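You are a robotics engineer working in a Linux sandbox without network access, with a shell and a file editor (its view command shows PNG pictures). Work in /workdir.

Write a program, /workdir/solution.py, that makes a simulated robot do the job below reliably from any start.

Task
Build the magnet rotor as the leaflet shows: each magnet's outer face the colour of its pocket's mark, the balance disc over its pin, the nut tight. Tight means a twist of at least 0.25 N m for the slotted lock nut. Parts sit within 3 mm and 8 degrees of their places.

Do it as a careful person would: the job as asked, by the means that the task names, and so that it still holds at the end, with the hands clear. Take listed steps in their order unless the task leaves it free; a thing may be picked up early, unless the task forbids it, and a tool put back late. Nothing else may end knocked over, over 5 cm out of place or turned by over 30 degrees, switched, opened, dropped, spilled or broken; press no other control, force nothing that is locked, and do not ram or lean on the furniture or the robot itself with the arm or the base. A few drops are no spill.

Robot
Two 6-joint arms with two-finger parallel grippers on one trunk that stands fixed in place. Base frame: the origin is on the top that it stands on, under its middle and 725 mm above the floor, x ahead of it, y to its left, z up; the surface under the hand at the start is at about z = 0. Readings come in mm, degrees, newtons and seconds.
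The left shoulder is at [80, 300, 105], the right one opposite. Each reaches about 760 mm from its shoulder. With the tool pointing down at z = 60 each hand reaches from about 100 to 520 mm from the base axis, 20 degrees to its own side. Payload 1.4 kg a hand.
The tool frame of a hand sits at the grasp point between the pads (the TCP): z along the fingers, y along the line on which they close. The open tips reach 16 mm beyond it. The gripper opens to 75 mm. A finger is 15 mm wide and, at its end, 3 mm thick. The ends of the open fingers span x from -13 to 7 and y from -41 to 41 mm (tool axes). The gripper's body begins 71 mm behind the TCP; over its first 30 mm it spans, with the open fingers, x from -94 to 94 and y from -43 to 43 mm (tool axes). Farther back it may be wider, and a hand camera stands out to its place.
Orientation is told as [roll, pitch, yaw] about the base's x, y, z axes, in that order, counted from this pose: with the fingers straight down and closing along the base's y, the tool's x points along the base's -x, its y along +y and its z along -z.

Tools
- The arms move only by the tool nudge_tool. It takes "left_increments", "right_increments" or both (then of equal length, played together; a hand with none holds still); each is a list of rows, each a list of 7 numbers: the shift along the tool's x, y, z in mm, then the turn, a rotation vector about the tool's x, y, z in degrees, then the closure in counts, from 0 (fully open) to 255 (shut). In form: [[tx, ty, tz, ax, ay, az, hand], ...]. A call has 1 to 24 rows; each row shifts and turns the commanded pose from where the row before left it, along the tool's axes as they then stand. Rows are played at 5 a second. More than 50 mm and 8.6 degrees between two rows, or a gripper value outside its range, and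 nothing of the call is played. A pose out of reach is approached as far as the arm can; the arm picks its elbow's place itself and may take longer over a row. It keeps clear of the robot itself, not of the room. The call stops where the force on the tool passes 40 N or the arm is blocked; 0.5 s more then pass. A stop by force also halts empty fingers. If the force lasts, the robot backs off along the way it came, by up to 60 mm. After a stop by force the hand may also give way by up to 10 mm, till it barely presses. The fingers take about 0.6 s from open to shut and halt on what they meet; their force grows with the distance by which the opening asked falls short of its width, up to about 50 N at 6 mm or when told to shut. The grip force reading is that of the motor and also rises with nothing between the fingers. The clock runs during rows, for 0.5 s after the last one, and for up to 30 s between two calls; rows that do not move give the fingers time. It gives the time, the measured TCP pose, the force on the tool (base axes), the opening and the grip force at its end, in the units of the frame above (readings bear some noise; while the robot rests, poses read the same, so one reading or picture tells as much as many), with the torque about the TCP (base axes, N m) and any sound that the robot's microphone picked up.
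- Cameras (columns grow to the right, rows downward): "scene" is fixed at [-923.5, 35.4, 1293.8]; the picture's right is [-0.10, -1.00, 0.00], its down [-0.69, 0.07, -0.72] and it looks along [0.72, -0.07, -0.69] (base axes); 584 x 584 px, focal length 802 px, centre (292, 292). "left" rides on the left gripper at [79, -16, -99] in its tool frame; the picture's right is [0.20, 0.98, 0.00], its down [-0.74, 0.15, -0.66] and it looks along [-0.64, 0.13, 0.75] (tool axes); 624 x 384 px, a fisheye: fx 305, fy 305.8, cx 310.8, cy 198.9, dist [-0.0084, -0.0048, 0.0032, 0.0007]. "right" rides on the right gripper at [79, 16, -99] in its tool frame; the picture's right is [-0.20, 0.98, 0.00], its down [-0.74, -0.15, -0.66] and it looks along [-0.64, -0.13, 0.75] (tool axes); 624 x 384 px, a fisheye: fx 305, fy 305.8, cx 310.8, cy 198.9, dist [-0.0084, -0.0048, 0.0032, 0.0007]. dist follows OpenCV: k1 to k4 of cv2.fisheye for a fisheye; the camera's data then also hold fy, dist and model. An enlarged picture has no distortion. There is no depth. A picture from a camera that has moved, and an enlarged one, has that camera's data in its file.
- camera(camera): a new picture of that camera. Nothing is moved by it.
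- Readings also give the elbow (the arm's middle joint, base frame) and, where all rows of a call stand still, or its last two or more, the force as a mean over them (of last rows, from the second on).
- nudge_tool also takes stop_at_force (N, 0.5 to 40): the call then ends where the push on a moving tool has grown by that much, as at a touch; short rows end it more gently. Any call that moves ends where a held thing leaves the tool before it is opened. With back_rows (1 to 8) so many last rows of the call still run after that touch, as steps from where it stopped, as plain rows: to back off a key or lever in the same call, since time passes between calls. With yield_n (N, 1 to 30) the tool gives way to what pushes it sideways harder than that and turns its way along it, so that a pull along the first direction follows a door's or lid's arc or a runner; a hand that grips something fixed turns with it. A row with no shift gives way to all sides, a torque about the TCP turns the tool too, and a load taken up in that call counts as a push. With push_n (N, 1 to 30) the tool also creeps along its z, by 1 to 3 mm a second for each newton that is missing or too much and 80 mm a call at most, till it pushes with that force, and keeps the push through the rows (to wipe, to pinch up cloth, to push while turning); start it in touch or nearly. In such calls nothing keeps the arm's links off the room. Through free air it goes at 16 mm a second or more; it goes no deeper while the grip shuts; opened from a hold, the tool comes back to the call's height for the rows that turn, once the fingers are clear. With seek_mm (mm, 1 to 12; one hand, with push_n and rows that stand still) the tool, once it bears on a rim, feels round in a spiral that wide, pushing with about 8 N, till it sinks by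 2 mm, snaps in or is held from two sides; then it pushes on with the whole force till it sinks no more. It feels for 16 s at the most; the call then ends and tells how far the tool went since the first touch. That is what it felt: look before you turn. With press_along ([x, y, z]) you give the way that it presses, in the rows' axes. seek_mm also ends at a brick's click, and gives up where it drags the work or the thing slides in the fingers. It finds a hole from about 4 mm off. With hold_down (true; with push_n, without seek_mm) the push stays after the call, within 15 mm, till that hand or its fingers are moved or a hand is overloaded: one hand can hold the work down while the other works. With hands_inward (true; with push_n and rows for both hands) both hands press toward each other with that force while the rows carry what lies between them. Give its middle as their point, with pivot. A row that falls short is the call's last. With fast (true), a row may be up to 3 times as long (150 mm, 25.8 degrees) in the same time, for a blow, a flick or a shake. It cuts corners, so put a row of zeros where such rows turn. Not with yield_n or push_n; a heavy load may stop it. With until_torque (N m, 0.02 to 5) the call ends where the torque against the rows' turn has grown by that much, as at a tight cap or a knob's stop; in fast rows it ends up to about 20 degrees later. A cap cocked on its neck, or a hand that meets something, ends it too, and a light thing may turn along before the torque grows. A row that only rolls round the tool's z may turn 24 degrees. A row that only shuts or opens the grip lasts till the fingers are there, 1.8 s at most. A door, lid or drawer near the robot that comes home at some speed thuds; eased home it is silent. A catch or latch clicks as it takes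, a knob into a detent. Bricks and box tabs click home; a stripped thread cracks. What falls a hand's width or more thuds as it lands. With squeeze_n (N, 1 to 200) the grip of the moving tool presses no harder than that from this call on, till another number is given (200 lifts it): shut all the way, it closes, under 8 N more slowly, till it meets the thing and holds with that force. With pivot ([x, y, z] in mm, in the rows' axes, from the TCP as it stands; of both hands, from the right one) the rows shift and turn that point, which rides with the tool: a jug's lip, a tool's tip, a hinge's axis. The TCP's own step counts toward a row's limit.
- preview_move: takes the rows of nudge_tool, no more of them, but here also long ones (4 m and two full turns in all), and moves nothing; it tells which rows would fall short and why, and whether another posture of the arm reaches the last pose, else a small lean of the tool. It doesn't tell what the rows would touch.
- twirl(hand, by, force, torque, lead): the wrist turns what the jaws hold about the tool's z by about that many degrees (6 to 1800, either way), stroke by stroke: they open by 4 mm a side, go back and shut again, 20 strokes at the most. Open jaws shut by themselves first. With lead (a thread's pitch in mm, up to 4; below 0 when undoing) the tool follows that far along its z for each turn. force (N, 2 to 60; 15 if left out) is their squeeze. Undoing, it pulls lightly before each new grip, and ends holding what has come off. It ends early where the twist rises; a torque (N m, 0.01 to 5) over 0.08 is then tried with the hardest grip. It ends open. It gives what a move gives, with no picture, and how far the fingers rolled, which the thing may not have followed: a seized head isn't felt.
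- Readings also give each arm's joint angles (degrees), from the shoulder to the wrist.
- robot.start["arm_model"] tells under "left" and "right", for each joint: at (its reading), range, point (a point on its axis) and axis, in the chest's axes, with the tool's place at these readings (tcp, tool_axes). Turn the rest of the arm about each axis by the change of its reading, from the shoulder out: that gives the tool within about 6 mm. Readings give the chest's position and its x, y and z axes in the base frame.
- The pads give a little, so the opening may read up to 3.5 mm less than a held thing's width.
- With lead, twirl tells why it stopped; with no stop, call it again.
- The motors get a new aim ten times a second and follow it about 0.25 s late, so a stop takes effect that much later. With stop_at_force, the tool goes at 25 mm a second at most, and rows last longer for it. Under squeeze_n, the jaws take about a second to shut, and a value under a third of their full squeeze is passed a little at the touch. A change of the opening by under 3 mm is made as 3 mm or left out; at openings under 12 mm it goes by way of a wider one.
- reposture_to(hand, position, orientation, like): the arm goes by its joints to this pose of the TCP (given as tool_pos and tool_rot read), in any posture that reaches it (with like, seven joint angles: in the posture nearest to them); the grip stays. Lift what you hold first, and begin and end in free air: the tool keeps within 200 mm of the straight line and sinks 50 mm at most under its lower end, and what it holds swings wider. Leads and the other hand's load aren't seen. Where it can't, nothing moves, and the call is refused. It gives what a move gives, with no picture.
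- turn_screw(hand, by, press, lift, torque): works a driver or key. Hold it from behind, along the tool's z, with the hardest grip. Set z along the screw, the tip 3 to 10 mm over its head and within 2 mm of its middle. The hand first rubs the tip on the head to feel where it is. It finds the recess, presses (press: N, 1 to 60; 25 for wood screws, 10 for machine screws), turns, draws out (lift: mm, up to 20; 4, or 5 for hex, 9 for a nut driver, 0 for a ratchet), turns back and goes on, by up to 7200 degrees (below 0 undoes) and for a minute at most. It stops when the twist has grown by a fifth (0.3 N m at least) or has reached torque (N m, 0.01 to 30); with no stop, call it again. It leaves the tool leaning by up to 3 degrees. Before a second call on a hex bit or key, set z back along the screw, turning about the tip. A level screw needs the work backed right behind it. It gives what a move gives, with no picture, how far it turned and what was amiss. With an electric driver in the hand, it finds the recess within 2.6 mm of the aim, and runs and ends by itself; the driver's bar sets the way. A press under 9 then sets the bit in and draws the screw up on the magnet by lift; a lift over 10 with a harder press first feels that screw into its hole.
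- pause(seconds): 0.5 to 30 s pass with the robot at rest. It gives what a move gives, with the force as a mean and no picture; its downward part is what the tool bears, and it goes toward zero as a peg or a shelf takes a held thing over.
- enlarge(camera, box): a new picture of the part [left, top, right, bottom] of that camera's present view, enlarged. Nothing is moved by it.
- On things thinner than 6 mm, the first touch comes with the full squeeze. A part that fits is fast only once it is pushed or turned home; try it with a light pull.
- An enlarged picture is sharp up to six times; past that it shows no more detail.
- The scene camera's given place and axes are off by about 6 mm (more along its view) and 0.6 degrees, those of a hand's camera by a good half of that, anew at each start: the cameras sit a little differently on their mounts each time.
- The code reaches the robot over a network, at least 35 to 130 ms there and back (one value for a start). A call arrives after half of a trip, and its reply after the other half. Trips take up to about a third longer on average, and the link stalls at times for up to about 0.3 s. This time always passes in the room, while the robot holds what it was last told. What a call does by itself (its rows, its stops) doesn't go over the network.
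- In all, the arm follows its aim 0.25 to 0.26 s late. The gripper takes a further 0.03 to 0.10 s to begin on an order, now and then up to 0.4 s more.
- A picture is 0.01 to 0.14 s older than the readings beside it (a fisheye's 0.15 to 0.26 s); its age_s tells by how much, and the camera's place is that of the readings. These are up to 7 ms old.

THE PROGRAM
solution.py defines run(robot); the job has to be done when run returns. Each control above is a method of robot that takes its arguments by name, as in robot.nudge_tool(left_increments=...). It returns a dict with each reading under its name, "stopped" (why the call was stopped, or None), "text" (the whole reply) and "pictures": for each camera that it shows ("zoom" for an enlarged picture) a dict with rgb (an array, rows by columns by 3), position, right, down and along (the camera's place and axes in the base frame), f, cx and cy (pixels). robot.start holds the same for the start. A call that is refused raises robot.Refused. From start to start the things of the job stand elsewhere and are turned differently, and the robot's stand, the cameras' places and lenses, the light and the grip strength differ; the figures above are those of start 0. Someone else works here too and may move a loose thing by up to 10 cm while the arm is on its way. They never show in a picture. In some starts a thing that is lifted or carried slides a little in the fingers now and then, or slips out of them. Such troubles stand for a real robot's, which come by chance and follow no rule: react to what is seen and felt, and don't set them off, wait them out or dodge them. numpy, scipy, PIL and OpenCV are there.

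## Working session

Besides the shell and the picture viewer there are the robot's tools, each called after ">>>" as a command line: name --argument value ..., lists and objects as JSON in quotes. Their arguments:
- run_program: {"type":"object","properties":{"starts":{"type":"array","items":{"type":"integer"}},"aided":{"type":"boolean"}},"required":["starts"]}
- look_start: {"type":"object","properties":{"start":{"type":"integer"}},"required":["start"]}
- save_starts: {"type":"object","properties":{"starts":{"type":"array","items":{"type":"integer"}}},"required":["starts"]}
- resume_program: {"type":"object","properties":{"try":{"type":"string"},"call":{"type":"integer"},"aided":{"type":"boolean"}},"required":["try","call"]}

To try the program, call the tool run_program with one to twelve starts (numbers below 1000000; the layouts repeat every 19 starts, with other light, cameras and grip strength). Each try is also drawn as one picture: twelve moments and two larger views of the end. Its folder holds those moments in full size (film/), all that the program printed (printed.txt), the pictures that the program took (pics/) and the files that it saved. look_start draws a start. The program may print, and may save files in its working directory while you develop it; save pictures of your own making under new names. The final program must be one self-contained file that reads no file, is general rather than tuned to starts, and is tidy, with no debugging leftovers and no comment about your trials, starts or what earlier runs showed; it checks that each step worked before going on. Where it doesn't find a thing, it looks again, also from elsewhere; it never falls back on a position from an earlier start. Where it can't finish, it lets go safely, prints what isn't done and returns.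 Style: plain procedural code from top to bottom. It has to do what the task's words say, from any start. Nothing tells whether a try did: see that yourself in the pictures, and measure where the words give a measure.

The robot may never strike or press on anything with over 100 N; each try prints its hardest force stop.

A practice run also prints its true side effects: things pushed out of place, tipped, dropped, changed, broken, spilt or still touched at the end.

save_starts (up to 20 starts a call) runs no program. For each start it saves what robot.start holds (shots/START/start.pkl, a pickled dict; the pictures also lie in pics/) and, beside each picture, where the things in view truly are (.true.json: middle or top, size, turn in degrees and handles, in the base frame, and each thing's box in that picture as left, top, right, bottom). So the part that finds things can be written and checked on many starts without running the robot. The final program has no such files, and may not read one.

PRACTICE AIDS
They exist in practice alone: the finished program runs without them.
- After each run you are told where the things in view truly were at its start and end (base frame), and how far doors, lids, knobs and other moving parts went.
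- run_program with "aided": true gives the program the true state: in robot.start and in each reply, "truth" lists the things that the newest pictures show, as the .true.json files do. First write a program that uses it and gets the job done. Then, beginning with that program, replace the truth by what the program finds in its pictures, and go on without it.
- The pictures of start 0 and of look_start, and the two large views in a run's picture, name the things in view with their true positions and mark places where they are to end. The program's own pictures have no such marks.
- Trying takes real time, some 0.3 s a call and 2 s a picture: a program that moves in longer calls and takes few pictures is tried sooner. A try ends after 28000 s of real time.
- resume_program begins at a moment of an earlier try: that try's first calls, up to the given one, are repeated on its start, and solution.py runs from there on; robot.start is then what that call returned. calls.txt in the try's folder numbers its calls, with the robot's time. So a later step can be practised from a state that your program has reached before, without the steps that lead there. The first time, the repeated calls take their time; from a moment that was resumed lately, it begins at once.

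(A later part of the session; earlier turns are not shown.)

>>> run_program --starts '[8]' --aided true

```text
start 8: the program ran to its end; ended at 409 s after 162 calls; force stops 0; side effects: none; picture: runs/013_start8/film.png
truly, at the start (base frame, mm): rotor magnet middle [211.0, 19.0, 27.0], turned -49.0 degrees; rotor magnet middle [259.0, 60.0, 27.0], turned 131.0 degrees; rotor magnet middle [242.0, -18.0, 27.0], turned -49.0 degrees; rotor magnet middle [290.0, 24.0, 27.0], turned -49.0 degrees; rotor magnet middle [334.0, -329.0, 27.0], turned 125.0 degrees; rotor magnet middle [387.0, -292.0, 27.0], turned -55.0 degrees; rotor magnet middle [362.0, -368.0, 27.0], turned -55.0 degrees; rotor magnet middle [414.0, -332.0, 27.0], turned 125.0 degrees; balance disc middle [185.0, 200.0, 9.0], turned 144.0 degrees; slotted lock nut middle [588.0, -296.0, 7.0], turned -164.0 degrees; magnet holder middle [374.0, -330.0, 10.0], turned -55.0 degrees; rotor core middle [332.0, -163.0, 84.0], turned -45.0 degrees; leaflet middle [531.0, 121.0, 133.0], turned -41.0 degrees; magnet holder middle [250.0, 21.0, 10.0], turned -49.0 degrees
truly, at the end (base frame, mm): rotor magnet middle [312.0, -178.0, 121.0], turned -133.0 degrees; rotor magnet middle [259.0, 61.0, 27.0], turned 131.0 degrees; rotor magnet middle [298.0, -136.0, 109.0], turned 135.0 degrees; rotor magnet middle [291.0, 24.0, 27.0], turned -49.0 degrees; rotor magnet middle [334.0, -329.0, 27.0], turned 125.0 degrees; rotor magnet middle [387.0, -292.0, 27.0], turned -55.0 degrees; rotor magnet middle [362.0, -368.0, 27.0], turned -55.0 degrees; rotor magnet middle [414.0, -332.0, 27.0], turned 125.0 degrees; balance disc middle [185.0, 200.0, 9.0], turned 144.0 degrees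; slotted lock nut middle [588.0, -296.0, 7.0], turned -164.0 degrees; rotor core middle [333.0, -162.0, 84.0], turned -45.0 degrees; magnet holder middle [374.0, -330.0, 10.0], turned -55.0 degrees; magnet holder middle [251.0, 22.0, 10.0], turned -49.0 degrees; leaflet middle [531.0, 121.0, 133.0], turned -41.0 degrees
```

```bash
cd /workdir && grep -v '] fit' runs/013_start8/dev.txt | sed 's/array//g' | cut -c1-210 | tail -n +7
```

```text
[19 30] === pocket 4 score 16.00 w 8.00 lean 5 [210.1  18.1  27. ]
[22 35] holder [245.5  23.7   0.5] [-0.   0.   0.5  0.2  0.3 -0. ] painted 1.00
[24 39] arrive [-0.2 -0.2 -0.3  0.4 -0.1  0. ]
[24 39] settle True [-0.2 -0.2 -0.3  0.4 -0.1  0. ] [ 0.2  0.7  0.5 -0.5 -0.7 -0.3]
[25 40] closed 7.40 [-0.3 -0.   0.1  0.2 -0.1  0. ]
[26 43] lifted 7.00 [ 0.  -0.8  3.6  0.6  0.4 -0.1]
[27 43] load True [ 0.1 -0.2  0.1  0.1 -0.   0. ]
[30 49] --- off (0, 0)
[31 51] arrive [-0.5  0.5  1.  -0.1 -0.3 -0.1]
[32 52] settle True [-0.   0.4  3.7  0.2  0.1  0. ]
[33 52] seen [ 0.3  2.1  3.3  0.2  0.1 -0.3] [(([0.3, 3. , 2.5]), -135.0, 0)] [ 0.1 -0.2  0.1 -0.  -0.   0. ]
[34 71] !! nudge_tool None ['the right tool went since the first touch: [-0.7, 1.0, -0.6]']
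[34 71] seek [-2.6  2.4 -1.3  2.5  1.8  0.4] [-4.5, -2.3, 10.4]
[35 71] seen [-1.4  2.8 -0.3  2.6  1.8  0.5] [(([-1.1,  3. , -0.5]), -134.0, 3)] [ 0.2 -0.3  0.1 -0.1 -0.1  0. ] [-45.0]
[36 73] up [-1.2  3.2  0.2  1.9  0.1  0.6]
[36 73] --- off (2.8, 0)
[37 74] arrive [-1.2  3.2  0.4  0.1 -0.6 -0.1]
[43 80] settle False [-2.6 -1.5  1.  -0.8  0.7  0.2]
[44 80] seen [-3.8 -1.9  0.5 -0.8  0.8 -0.1] [(([-3.2, -0.5, -0.5]), -135.0, 1)] [ 0.1 -0.2  0.1 -0.  -0.1  0. ]
[45 98] !! nudge_tool None ['the right tool went since the first touch: [1.3, 1.2, 0.1]']
[45 98] seek [-4.6 -0.4  0.1 -1.4 -0.1  0.4] [-3.5, 0.1, 11.4]
[46 98] seen [-4.8 -2.3  0.6 -1.4 -0.1  0.7] [(([-4.6, -0.5,  0.5]), -134.0, 1)] [ 0.1 -0.3  0.1 -0.1 -0.1  0. ] [-45.0]
[47 101] up [-5.  -1.9  1.2 -1.3 -0.1  0.9]
[47 101] --- off (0, 2.8)
[48 102] arrive [-4.8 -1.4  0.6 -1.2  0.5  0.4]
[54 108] settle False [-1.5  7.8  0.9  0.5 -0.1 -0.3]
[55 108] seen [-1.8  7.4  0.3  0.4 -0.1 -0.3] [(([-1.8,  8. , -0.5]), -135.0, 1)] [ 0.1 -0.3  0.1 -0.  -0.1  0. ]
[56 127] !! nudge_tool None ['the right tool went since the first touch: [-0.4, 1.4, -0.5]']
[56 127] seek [-3.4  6.1 -0.9  2.8 -1.6  0. ] [-5.0, -4.2, 10.7]
[57 127] seen [-1.2  8.7 -0.1  3.2 -1.6 -0.3] [(([-1.1,  8.7, -0.5]), -135.0, 4)] [ 0.1 -0.3  0.  -0.1 -0.1  0. ] [-45.0]
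[58 129] up [-0.2 11.3  0.4  2.9 -2.9 -0.5]
[58 129] --- off (-2.5, -2.5)
[59 131] arrive [-1.7  8.1  0.5  1.9 -0.8 -0.2]
[65 137] settle False [-1.9  4.9  0.9  1.5 -0.8 -0.3]
[66 137] seen [-1.8  5.9  0.   1.7 -1.  -0.2] [(([-1.8,  6.6, -0.5]), -135.0, 2)] [ 0.1 -0.3  0.  -0.1 -0.   0. ]
[67 155] !! nudge_tool None ['the right tool went since the first touch: [-0.5, 4.3, 0.4]']
[67 155] seek [-5.3  2.2 -0.3 -0.7  0.3  0.1] [-5.9, -1.5, 10.6]
[68 155] seen [-5.5  0.4  0.4 -0.8  0.4  0.2] [(([-5.3,  1.6, -0.5]), -134.0, 1)] [ 0.1 -0.3  0.  -0.  -0.   0. ] [-45.0]
[69 158] up [-22.9  -4.    2.2  -2.3   3.8   0.3]
[69 158] --- off (0, -4)
[70 159] arrive [-22.7  -3.1   1.   -0.9   4.1  -0.3]
[76 166] settle False [-21.3  -1.    1.6  -0.    3.8  -0.4]
[77 166] seen [-22.8  -2.4   0.5  -0.6   4.1  -0.3] [(([-20.9,  -1.2,  -0.5]), -135.0, 4)] [ 0.1 -0.5  0.  -0.3 -0.   0. ]
[78 184] !! nudge_tool None ['the right tool went since the first touch: [0.3, 2.2, 0.2]']
[78 184] seek [-25.7  -3.3  -0.4   1.7   4.6  -0.6] [-2.5, -1.4, 13.4]
[79 184] seen [-24.9  -1.7   0.7   2.    4.6  -0.9] [(([-22.3,  -1.2,   0.5]), -135.0, 5)] [ 0.1 -0.6 -0.  -0.3 -0.1  0. ] [-45.0]
[80 186] up [-24.9  -1.4   1.4   1.8   4.   -0.9]
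[82 206] !! nudge_tool None ['the right tool went since the first touch: [0.9, 1.4, 0.0]']
[84 210] === pocket 2 score 16.00 w 26.00 lean -5 [235.1 -15.4  27. ]
[87 214] holder [246.   25.1   3.4] [-0.   0.   3.4 -0.3  0.6  0. ] painted 1.00
[89 218] arrive [-5.7  5.  13.6  0.8  0.4  0.6]
[95 225] settle False [-4.8  4.3 12.7  0.9  0.1  0.9] [ 0.6 -1.3 -1.7  1.6 -0.4 -1. ]
[96 226] closed 25.00 [-4.5  2.  12.4  1.5 -0.   0.8]
[97 230] lifted 25.00 [-8.   4.3 25.2  2.4 -0.1  1.5]
[98 230] load False [ 0.   0.  12.7  0.   0.   0. ]
[102 239] --- off (0, 0)
[103 242] arrive [ -3.  -11.   -1.3  -1.2   0.3   0.4]
[109 248] settle False [-3.  -9.7 -0.4 -1.2  0.1 -0.1]
[110 248] seen [ -3.3 -10.2  -0.6  -1.2   0.3   0.1] [(([-40.7,  25.2,  -0.5]), -133.0, 0), (([ -6. , -10.8,   0.5]), 136.0, 1)] [0. 0. 0. 0. 0. 0.]
[111 266] !! nudge_tool None ['the right tool went since the first touch: [-0.9, 0.8, -0.3]']
[111 266] seek [ -3.4 -10.1  -2.3  -0.3   2.4  -0.7] [-6.8, -1.7, 11.6]
[112 266] seen [-3.4 -9.4 -0.9 -0.2  2.6 -0.7] [(([-40.7,  25.2,  -0.5]), -133.0, 0), (([ -5.3, -10.1,  -0.5]), 135.0, 2)] [0. 0. 0. 0. 0. 0.] [-45.0]
[113 268] up [ -2.8 -10.   -0.1   0.1   2.1  -1. ]
[113 268] --- off (2.8, 0)
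[114 270] arrive [ -2.2 -10.   -0.4  -0.9   0.5   0.1]
[120 276] settle False [ 1.5 -8.8  0.7 -1.2 -0.6 -0. ]
[121 276] seen [ 0.4 -9.  -0.5 -1.3 -0.6 -0.1] [(([-40.7,  25.2,  -0.5]), -133.0, 0), (([-3.2, -9.4,  0.5]), 135.0, 2)] [0. 0. 0. 0. 0. 0.]
[122 294] !! nudge_tool None ['the right tool went since the first touch: [-2.5, 0.1, 0.0]']
[122 294] seek [ 2.3 -8.9 -1.5 -3.2  2.  -0.4] [-2.3, -3.8, 9.0]
[123 294] seen [ 0.7 -8.3 -0.5 -3.2  2.2 -0.5] [(([-40.7,  25.2,  -0.5]), -133.0, 0), (([-1.8, -8. ,  0.5]), 135.0, 4)] [0. 0. 0. 0. 0. 0.] [-45.0]
[124 297] up [ 3.5 -7.1 -0.3 -2.4  1.9 -1.1]
[124 297] --- off (0, 2.8)
[125 298] arrive [ 3.1 -5.4 -0.5 -0.7 -0.4  0. ]
[131 305] settle False [ 2.3 -1.6  0.1 -0.4 -0.7 -0.2]
[132 305] seen [ 4.4 -3.7 -0.9 -0.7 -0.9  0.2] [(([-40.7,  25.2,  -0.5]), -133.0, 0), (([ 1. , -3.7, -0.5]), 136.0, 2)] [0. 0. 0. 0. 0. 0.]
[133 322] !! nudge_tool None ['the right tool went since the first touch: [1.2, 0.2, 0.1]']
[133 322] seek [ 3.  -5.7 -1.7  0.1 -0.8  0.8] [-4.8, 2.4, 14.5]
[134 322] seen [ 3.7 -4.  -0.9  0.3 -0.7  0.7] [(([-40.7,  25.2,  -0.5]), -133.0, 0), (([ 0.3, -4.5, -0.5]), 136.0, 1)] [0. 0. 0. 0. 0. 0.] [-45.0]
[135 325] up [ 0.2 -4.7  0.3  0.3 -0.5  0.6]
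[135 325] --- off (-2.5, -2.5)
[136 326] arrive [-0.9 -4.9 -0.3  0.2 -0.6  0.1]
[142 333] settle False [-3.7 -4.7  0.4  0.  -0.2 -0.2]
[143 333] seen [-3.2 -4.7 -0.7  0.  -0.7 -0.1] [(([-40.7,  25.2,  -0.5]), -133.0, 0), (([-6.7, -5.9, -0.5]), 135.0, 1)] [0. 0. 0. 0. 0. 0.]
[144 351] !! nudge_tool None ['the right tool went since the first touch: [-0.4, 1.2, -0.2]']
[144 351] seek [-3.7 -6.  -2.2 -0.5  3.1 -0.9] [-7.2, -0.6, 12.6]
[145 351] seen [-4.4 -5.6 -1.  -0.4  3.6 -0.9] [(([-40.7,  25.2,  -0.5]), -133.0, 0), (([-6. , -6.6, -0.5]), 135.0, 3)] [0. 0. 0. 0. 0. 0.] [-45.0]
[146 353] up [-5.2 -6.2  0.4 -0.5  3.7 -1.1]
[146 353] --- off (0, -4)
[147 355] arrive [-4.2 -6.  -0.5  0.2 -0.1 -0.4]
[153 361] settle False [-2.5 -6.7  0.3 -0.1 -0.1 -0.4]
[154 361] seen [-4.3 -6.6 -0.8 -0.  -0.2 -0.6] [(([-40.7,  25.2,  -0.5]), -133.0, 0), (([-7.4, -8. , -0.5]), 135.0, 1)] [0. 0. 0. 0. 0. 0.]
[155 379] !! nudge_tool None ['the right tool went since the first touch: [-2.2, 0.9, 0.6]']
[155 379] seek [-2.3 -8.2 -1.  -3.9  1.8 -0.7] [0.1, -1.9, 11.4]
[156 379] seen [-3.2 -7.9 -0.2 -3.9  2.  -0.8] [(([-40.7,  25.2,  -0.5]), -133.0, 0), (([-5.3, -7.3,  0.5]), 135.0, 4)] [0. 0. 0. 0. 0. 0.] [-45.0]
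[157 381] up [ 3.4 -6.9 -0.7 -3.3  0.8 -1.2]
[159 400] !! nudge_tool None ['the right tool went since the first touch: [-1.3, 0.7, -0.1]']
```

```bash
cd /workdir && ls && wc -l parts/*.py *.py
```

```text
build.py
bundle.py
dev.py
e1.py
e2.py
ebase.py
exp.py
explib.py
kin0.py
lst.py
meas.py
mont.py
off.py
parts
pics
reach.py
runs
shots
solution.py
start0
t1.py
t10.py
t11.py
t12.py
t2.py
t3.py
t4.py
t5.py
t6.py
t7.py
t8.py
t9.py
tmp
vis0.py
   195 parts/p1_geom.py
   192 parts/p2_motion.py
   149 parts/p3_models.py
   297 parts/p4_vision.py
    37 parts/p6_handling.py
    11 build.py
    18 bundle.py
    47 dev.py
    75 e1.py
    78 e2.py
    28 ebase.py
    15 exp.py
    77 explib.py
    23 kin0.py
     8 lst.py
    23 meas.py
    12 mont.py
    25 off.py
    22 reach.py
   997 solution.py
    18 t1.py
    41 t10.py
    14 t11.py
    10 t12.py
    33 t2.py
    38 t3.py
    45 t4.py
    10 t5.py
    17 t6.py
     5 t7.py
     7 t8.py
    23 t9.py
   112 vis0.py
  2702 total
```

```bash
cd /workdir && cat parts/p1_geom.py parts/p2_motion.py
```

```text
"""Builds the magnet rotor: red-marked pockets, blue-marked pockets, balance disc, lock nut.

Lengths are in mm and angles in degrees. A pose is a 4 x 4 matrix in the base frame.
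The arms' readings are only roughly true, so every part is measured with the hand's own
camera, by fitting its edges, right before it is gripped or set down.
"""
import itertools

import cv2
import numpy as np
from numpy.linalg import inv, norm
from scipy.optimize import least_squares
from scipy.spatial import ConvexHull
from scipy.spatial.transform import Rotation

# The robot.
DOWN = np.diag([-1.0, 1.0, -1.0])            # tool axes with the fingers straight down
SHOULDER = np.array([20.0, 0.0, 105.0])      # from the foot of an arm
UPPER_ARM = np.array([0.0, 0.0, 264.0])
FOREARM = np.array([245.0, 0.0, 60.0])
WRIST_DROP = np.array([0.0, 0.0, -74.0])
WRIST = np.array([-44.0, 0.0, -166.3])       # where the last two axes meet, in the tool frame
LOW = np.array([-140.0, -86.0, 16.0, -87.0, -85.0, -116.0])
HIGH = np.array([140.0, 116.0, 172.0, 87.0, 85.0, 116.0])
FRICTION = np.array([0.2, 0.5, 0.65, 0.5, 0.65, 0.35])   # degrees by which a joint trails its command
SAG = np.array([0.0, 0.2, -0.2, 0.05, 0.0, 0.0])
PARKED = np.array([0.0, -35.0, 100.0, 82.0, 0.0, 0.0])
ALOFT = np.array([-15.0, 75.0, 85.0, 0.0])   # middle joints that hold the hand above everything
OPEN = 75.0
TIP_CORNERS = np.array([[6.5, 0.0, 16.0], [-5.0, 0.0, 16.0]])
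FINGER = [(5, 1.5, 14, 2), (-3.5, 1.5, 14, 2), (4, 2.3, 5, 3.5), (-10, 2.3, 5, 3.5), (2.5, 3.5, -7, 5),
          (-19, 3.5, -7, 5), (0, 7, -22, 8), (-15, 7, -22, 8), (-29, 7, -22, 8), (-4, 12, -40, 13),
          (-24, 12, -40, 13), (-46, 10, -40, 13), (-6, 15, -58, 18), (-35, 15, -58, 18), (-62, 10, -55, 16),
          (-85, 10, -55, 16)]                # spheres: x, distance outside the pad, z, radius
PALM = [[-22, -24, -82, 24], [-22, 24, -82, 24], [-74, -24, -82, 24], [-74, 24, -82, 24], [-44, 0, -120, 42]]
LINK_RADIUS = 48.0
POLE = [(58, 55), (45, 120), (32, 900)]      # radius and top of the trunk's foot, clamp and tube

# The parts.
CORE_TOP = 99.0
SHAFT_TOP = 52.0                             # above the core's top, as are the next three
THREAD_TOP = 35.0
PIN_TOP = 10.0
HUB_TOP = 18.0
POCKET_RADIUS = 44.0
PIN_RADIUS = 29.0
MAGNET = np.array([4.0, 13.0, 22.5])         # half sizes; the red face looks along +x
HOLDER_TOP = 19.0
SLOT_HEIGHT = 27.0                           # of the middle of a magnet in its holder
PLATE_TOP = 5.0
NUT_HEIGHT = 13.0


class Record:
    """A plain bundle of named values."""

    def __init__(self, **values):
        vars(self).update(values)


class Trouble(Exception):
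    """A step that cannot be finished."""


# ---------------------------------------------------------------- geometry

def turn(axis, degrees):
    """Rotation matrices about x, y or z (axis 0, 1 or 2)."""
    angle = np.radians(degrees)
    i, j = (axis + 1) % 3, (axis + 2) % 3
    R = np.zeros(np.shape(angle) + (3, 3))
    R[..., axis, axis] = 1
    R[..., i, i] = R[..., j, j] = np.cos(angle)
    R[..., j, i] = np.sin(angle)
    R[..., i, j] = -np.sin(angle)
    return R


def frame(position=(0, 0, 0), R=np.eye(3)):
    T = np.zeros(np.shape(R)[:-2] + (4, 4))
    T[..., :3, :3], T[..., :3, 3], T[..., 3, 3] = R, position, 1
    return T


def flat(position, yaw=0.0):
    return frame(position, turn(2, yaw))


def carry(T, points):
    return np.asarray(points) @ T[:3, :3].T + T[:3, 3]


def shifted(T, by):
    return frame(T[..., :3, 3] + by, T[..., :3, :3])


def raised(T, height):
    return shifted(T, [0, 0, height])


def step_pose(step):
    """The pose for a shift and a rotation vector, six numbers in all."""
    return frame(step[:3], Rotation.from_rotvec(step[3:], degrees=True).as_matrix())


def step_between(A, B):
    """The shift and the rotation vector that lead from A to B, in A's axes."""
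    D = inv(A) @ B
    return np.r_[D[:3, 3], Rotation.from_matrix(D[:3, :3]).as_rotvec(degrees=True)]


def blend(A, B, share):
    return A @ step_pose(share * step_between(A, B))


def heading(vector):
    return np.degrees(np.arctan2(vector[1], vector[0]))


def wrap(degrees):
    return (degrees + 180) % 360 - 180


def angle_between(a, b):
    return np.degrees(np.arccos(np.clip(a @ b / norm(a) / norm(b), -1, 1)))


def apart(a, b):
    """Distance on the bench between two points or poses."""
    a, b = (p[:2, 3] if np.ndim(p) == 2 else np.asarray(p)[:2] for p in (a, b))
    return norm(a - b)


def ring(radius, z, count, start=0.0):
    angle = np.radians(start + np.arange(count) * 360 / count)
    return np.column_stack([radius * np.cos(angle), radius * np.sin(angle), np.full(count, float(z))])


def leaning(yaw, lean):
    """Tool axes with the fingers pointing down and, by the lean, towards the yaw."""
    return turn(2, yaw) @ turn(1, -lean) @ DOWN


# ---------------------------------------------------------------- kinematics

def links(arm, q):
    """Elbow, end of the forearm and tool pose for one set of joint angles or for many."""
    q = np.moveaxis(np.asarray(q, float), -1, 0)
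    swing = turn(2, q[0])
    pitch = swing @ turn(1, q[1] + q[2] + q[3] - 180)
    elbow = arm.foot + swing @ SHOULDER + swing @ turn(1, q[1]) @ UPPER_ARM
    forearm_end = elbow + swing @ turn(1, q[1] + q[2] - 90) @ FOREARM
    R = pitch @ turn(0, q[4]) @ turn(2, q[5]) @ DOWN
    return elbow, forearm_end, frame(forearm_end + pitch @ WRIST_DROP - R @ WRIST, R)


def joints(arm, T):
    """Joint angles for one tool pose or for many; out of reach the elbow comes out straight."""
    wrist = T[..., :3, 3] + T[..., :3, :3] @ WRIST - arm.foot
    swing = np.arctan2(wrist[..., 1], wrist[..., 0])
    M = turn(2, -np.degrees(swing)) @ T[..., :3, :3] @ DOWN
    pitch = np.arctan2(M[..., 0, 2], M[..., 2, 2])
    out = np.hypot(wrist[..., 0], wrist[..., 1]) - SHOULDER[0] - WRIST_DROP[2] * np.sin(pitch)
    up = wrist[..., 2] - SHOULDER[2] - WRIST_DROP[2] * np.cos(pitch)
    a, b, span = norm(UPPER_ARM), norm(FOREARM), np.hypot(out, up)
    shoulder = np.arctan2(out, up) - np.arccos(np.clip((span**2 + a**2 - b**2) / (2 * span * a), -1, 1))
    elbow = np.arccos(np.clip((span**2 - a**2 - b**2) / (2 * a * b), -1, 1)) + np.arctan2(FOREARM[2], FOREARM[0])
    return np.degrees(np.stack([swing, shoulder, elbow, pitch + np.pi - shoulder - elbow,
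                                -np.arcsin(np.clip(M[..., 1, 2], -1, 1)),
                                np.arctan2(M[..., 1, 0], M[..., 1, 1])], -1))


def true_pose(arm, q, errors=None):
    """Where the tool truly is at these readings of the joints."""
    errors = arm.errors if errors is None else errors
    return links(arm, q + errors[:6])[2] @ frame(errors[6:])


def joints_for(arm, T):
    """The readings of the joints at which the tool truly is at T."""
    return joints(arm, T @ frame(-arm.errors[6:])) - arm.errors[:6]


def tool(arm):
    return true_pose(arm, joints(arm, arm.reading))


def slack(arm, poses):
    """Degrees left to the nearest joint limit; below zero where a pose is out of reach."""
    T = np.asarray(poses) @ frame(-arm.errors[6:])
    q = joints(arm, T)
    read = q - arm.errors[:6]
    bend = (np.minimum(q, read)[..., 2] - 24) / 3
    return np.minimum(np.minimum(read - LOW, HIGH - read).min(-1), bend)



# ---------------------------------------------------------------- clearance

def hand_spheres(arm, opening):
    """Spheres that fill the hand, as x, y, z and radius in the tool frame."""
    fingers = [[x, side * (opening / 2 + out), z, radius] for x, out, z, radius in FINGER for side in (-1, 1)]
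    camera = [[79, arm.mount[1, 3], -99, 18], [45, 0.7 * arm.mount[1, 3], -105, 12], [15, 0, -110, 14]]
    return np.array(fingers + camera + PALM, float)


def link_spheres(arm, q):
    """Centres of spheres of LINK_RADIUS along the links, and the tool poses."""
    elbow, forearm_end, T = links(arm, q)
    shoulder = arm.foot + turn(2, q[..., 0]) @ SHOULDER
    wrist = T[..., :3, 3] + T[..., :3, :3] @ WRIST
    outward = (turn(2, q[..., 0]) @ turn(1, q[..., 1:4].sum(-1) - 180))[..., 0]
    centres = [shoulder + s * (elbow - shoulder) for s in (0.4, 0.7, 1.0)]
    centres += [elbow + s * (forearm_end - elbow) for s in (0.25, 0.5, 0.75, 1.0)]
    return np.stack(centres + [wrist, wrist + 60 * outward], -2), T


def blocks_of(thing):
    """Upright rounded boxes round a thing: x, y, yaw, half sizes, corner radius, bottom, top."""
    T = thing.pose
    if T[2, 2] < 0.9:
        return [[*T[:2, 3], 0, 0, 0, thing.kind.radius, -50, carry(T, thing.kind.hull)[:, 2].max()]]
    return [[*carry(T, [x, y, 0])[:2], heading(T[:3, 0]), half_x, half_y, radius, -50, T[2, 3] + top]
            for x, y, half_x, half_y, radius, top in thing.kind.blocks]


def obstacles(cell, arm, spare):
    other = cell.arms[arm is cell.arms[0]]
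    centres, T = link_spheres(other, joints(other, other.reading))
    spheres = [(centre, LINK_RADIUS) for centre in centres]
    spheres += [(centre, 70) for centre in carry(T, [[-20, 0, -30], [-50, 0, -90], [50, 0, -99]])]
    rows = [[x, y, 0, 0, 0, radius, z - radius, z + radius] for (x, y, z), radius in spheres]
    rows += [[0, 0, 0, 0, 0, radius, -50, top] for radius, top in POLE]
    rows += [[*other.foot[:2], 0, 0, 0, 60, -50, 200]]
    for thing in cell.things:
        if thing is not spare and thing is not arm.load:
            rows += blocks_of(thing)
    return rows


def gaps(points, blocks):
    """Distance from each point to the nearest block or to the bench."""
    x, y, z = np.moveaxis(np.asarray(points, np.float32), -1, 0)
    least = z.copy()
    for bx, by, yaw, half_x, half_y, radius, bottom, top in np.array(blocks, np.float32):
        cos, sin = np.cos(np.radians(yaw)), np.sin(np.radians(yaw))
        u, v = abs((x - bx) * cos + (y - by) * sin) - half_x, abs((y - by) * cos - (x - bx) * sin) - half_y
        side = np.hypot(u.clip(0), v.clip(0)) + np.maximum(u, v).clip(max=0) - radius
        level = np.maximum(z - top, bottom - z)
        least = np.minimum(least, np.hypot(side.clip(0), level.clip(0)) + np.maximum(side, level).clip(max=0))
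    return least


def clearance(cell, arm, q, opening, spare=None, fine=False):
    """The smallest gap round the arm at each set of true joint angles.

    Fine work brings the fingertips close to things on purpose, so there their gaps count for more.
    """
    blocks = obstacles(cell, arm, spare)
    centres, T = link_spheres(arm, q)
    spheres = hand_spheres(arm, opening)
    if arm.load is not None and not fine:
        points = carry(arm.hold, arm.load.kind.hull)
        spheres = np.vstack([spheres, np.column_stack([points, np.zeros(len(points))])])
    points = np.einsum("nij,sj->nsi", T[:, :3, :3], spheres[:, :3]) + T[:, None, :3, 3]
    hand = gaps(points, blocks + [[*arm.foot[:2], 0, 0, 0, 55, -50, 250]]) - spheres[:, 3]
    if fine:
        hand *= np.clip(25 / spheres[:, 3], 1, 10)
    return np.minimum(hand.min(1), gaps(centres, blocks).min(1) - LINK_RADIUS)


def comfort(cell, arm, poses, opening, rise=0.0, spare=None):
    """How easily the arm works at each tool pose and above it; below zero where it cannot."""
    poses = np.asarray(poses)
    score = np.minimum(4 * np.minimum(slack(arm, poses), slack(arm, raised(poses, rise))) - 8, 25)
    for height in {0.0, rise}:
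        fit = score > 0
        if fit.any():
            q = joints(arm, raised(poses[fit], height))
            score[fit] = np.minimum(score[fit], clearance(cell, arm, q, opening, spare, fine=True))
    return score


# ---------------------------------------------------------------- moving

def listen(cell, reply):
    for arm in cell.arms:
        roll, pitch, yaw = reply[arm.name + "_tool_rot"]
        arm.reading = frame(reply[arm.name + "_tool_pos"], turn(2, yaw) @ turn(1, pitch) @ turn(0, roll) @ DOWN)
        arm.width = reply[arm.name + "_width"]
        arm.moment = np.array(reply[arm.name + "_moment"])


def play(cell, arm, path, rest=0, **options):
    """Command these sets of joint readings, one a row. Tells whether the arm got through them."""
    poses = list(links(arm, np.reshape(path, (-1, 6)))[2])
    poses += [poses[-1] if poses else arm.command] * rest
    closure = int(round(255 * (1 - arm.opening / OPEN)))
    for first in range(0, len(poses), 24):
        batch = [arm.command] + poses[first:first + 24]
        rows = [[*step_between(A, B).tolist(), closure] for A, B in zip(batch, batch[1:])]
        reply = cell.robot.nudge_tool(**{arm.name + "_increments": rows}, **options)
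        listen(cell, reply)
        arm.command = batch[-1]
        behind = step_between(arm.reading, arm.command)
        if reply["stopped"] or "out of reach" in reply["text"] or norm(behind[:3]) > 35 or norm(behind[3:]) > 10:
            arm.command = arm.reading
            return False
    return True


def paced(arm, corners, millimetres, degrees):
    """Joint angles along the straight lines between these, spaced by the tool's travel."""
    path = []
    for a, b in zip(corners, corners[1:]):
        T = links(arm, np.linspace(a, b, 13))[2]
        steps = np.array([step_between(A, B) for A, B in zip(T, T[1:])])
        count = 12 * max(norm(steps[:, :3], axis=1).max() / millimetres, norm(steps[:, 3:], axis=1).max() / degrees)
        path += list(np.linspace(a, b, int(np.ceil(count)) + 1)[1:])
    return np.reshape(path, (-1, 6))


def swing(cell, arm, corners, millimetres=35.0, degrees=8.0, rest=1, **options):
    """Move by the joints through these readings."""
    aims, last = [joints(arm, arm.command)], joints(arm, arm.reading)
    for q in corners:
        going = abs(q - last) > 0.15
        arm.lag = np.where(going, SAG + FRICTION * np.sign(q - last), arm.lag)
        aims += [last + arm.lag + 0.1 * (q - last), q + arm.lag]
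        last = q
    return play(cell, arm, paced(arm, aims, millimetres, degrees), rest, **options)


def glide(cell, arm, T, millimetres=10.0, rest=0, **options):
    """Move straight to a true tool pose."""
    start = tool(arm)
    shares = np.linspace(0, 1, 2 + int(norm(T[:3, 3] - start[:3, 3]) / 25))[1:]
    return swing(cell, arm, [joints_for(arm, blend(start, T, s)) for s in shares], millimetres, 5.0, rest, **options)


def settle(cell, arm, T, tolerance, point=(0, 0, 0), tries=6):
    """Work against the joints' friction until a point of the tool frame lies where it would at T."""
    goal = joints_for(arm, T)
    for _ in range(tries):
        miss = (carry(T, point) - carry(tool(arm), point)) * [1, 1, 0.7]
        if norm(miss) < tolerance and norm(step_between(tool(arm), T)[3:]) < 1.5:
            return True
        short = goal - joints(arm, arm.reading)
        pull = np.sign(short) * (joints(arm, arm.command) - joints(arm, arm.reading) - SAG)
        pull = np.where(abs(short) > 0.1, np.clip(pull, 0.6 * FRICTION, 3 * FRICTION), pull)
        arm.lag = SAG + np.sign(short) * pull
        play(cell, arm, [goal + arm.lag], rest=1)
    return False


def route(cell, arm, goal):
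    """Joint readings through which the arm gets to the goal: as low a way as stays well clear."""
    start = joints(arm, arm.reading)
    wanted = min(25.0, clearance(cell, arm, np.array([start, goal]) + arm.errors[:6], arm.opening).min() - 1)
    ways = []
    for first, second in sorted(itertools.product((0, 0.08, 0.2, 0.4, 0.7, 1), repeat=2), key=sum):
        corners = [q + share * np.r_[0, ALOFT - q[1:5], 0] for q, share in ((start, first), (goal, second))] + [goal]
        path = np.vstack([np.linspace(a, b, 2 + int(abs(b - a).max())) for a, b in zip([start] + corners, corners)])
        gap = clearance(cell, arm, path + arm.errors[:6], arm.opening)
        if gap.min() >= wanted and (gap < 25).sum() <= 8:
            return corners
        ways.append((gap.min() < min(wanted, 5), (25 - gap).clip(0).sum(), corners))
    blocked, _, corners = min(ways, key=lambda way: way[:2])
    if blocked:
        raise Trouble(f"the {arm.name} arm finds no clear way")
    return corners


def travel(cell, arm, goal):
    """Go through free air to these joint readings."""
    if not swing(cell, arm, route(cell, arm, goal), 35.0 if arm.load is None else 28.0):
        raise Trouble(f"the {arm.name} arm was stopped on its way")


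def set_opening(cell, arm, opening, **options):
    arm.opening = min(opening, OPEN)
    play(cell, arm, [], rest=3, **options)


def park(cell, arm):
    if abs(joints(arm, arm.reading) - PARKED).max() > 5:
        travel(cell, arm, PARKED)
```

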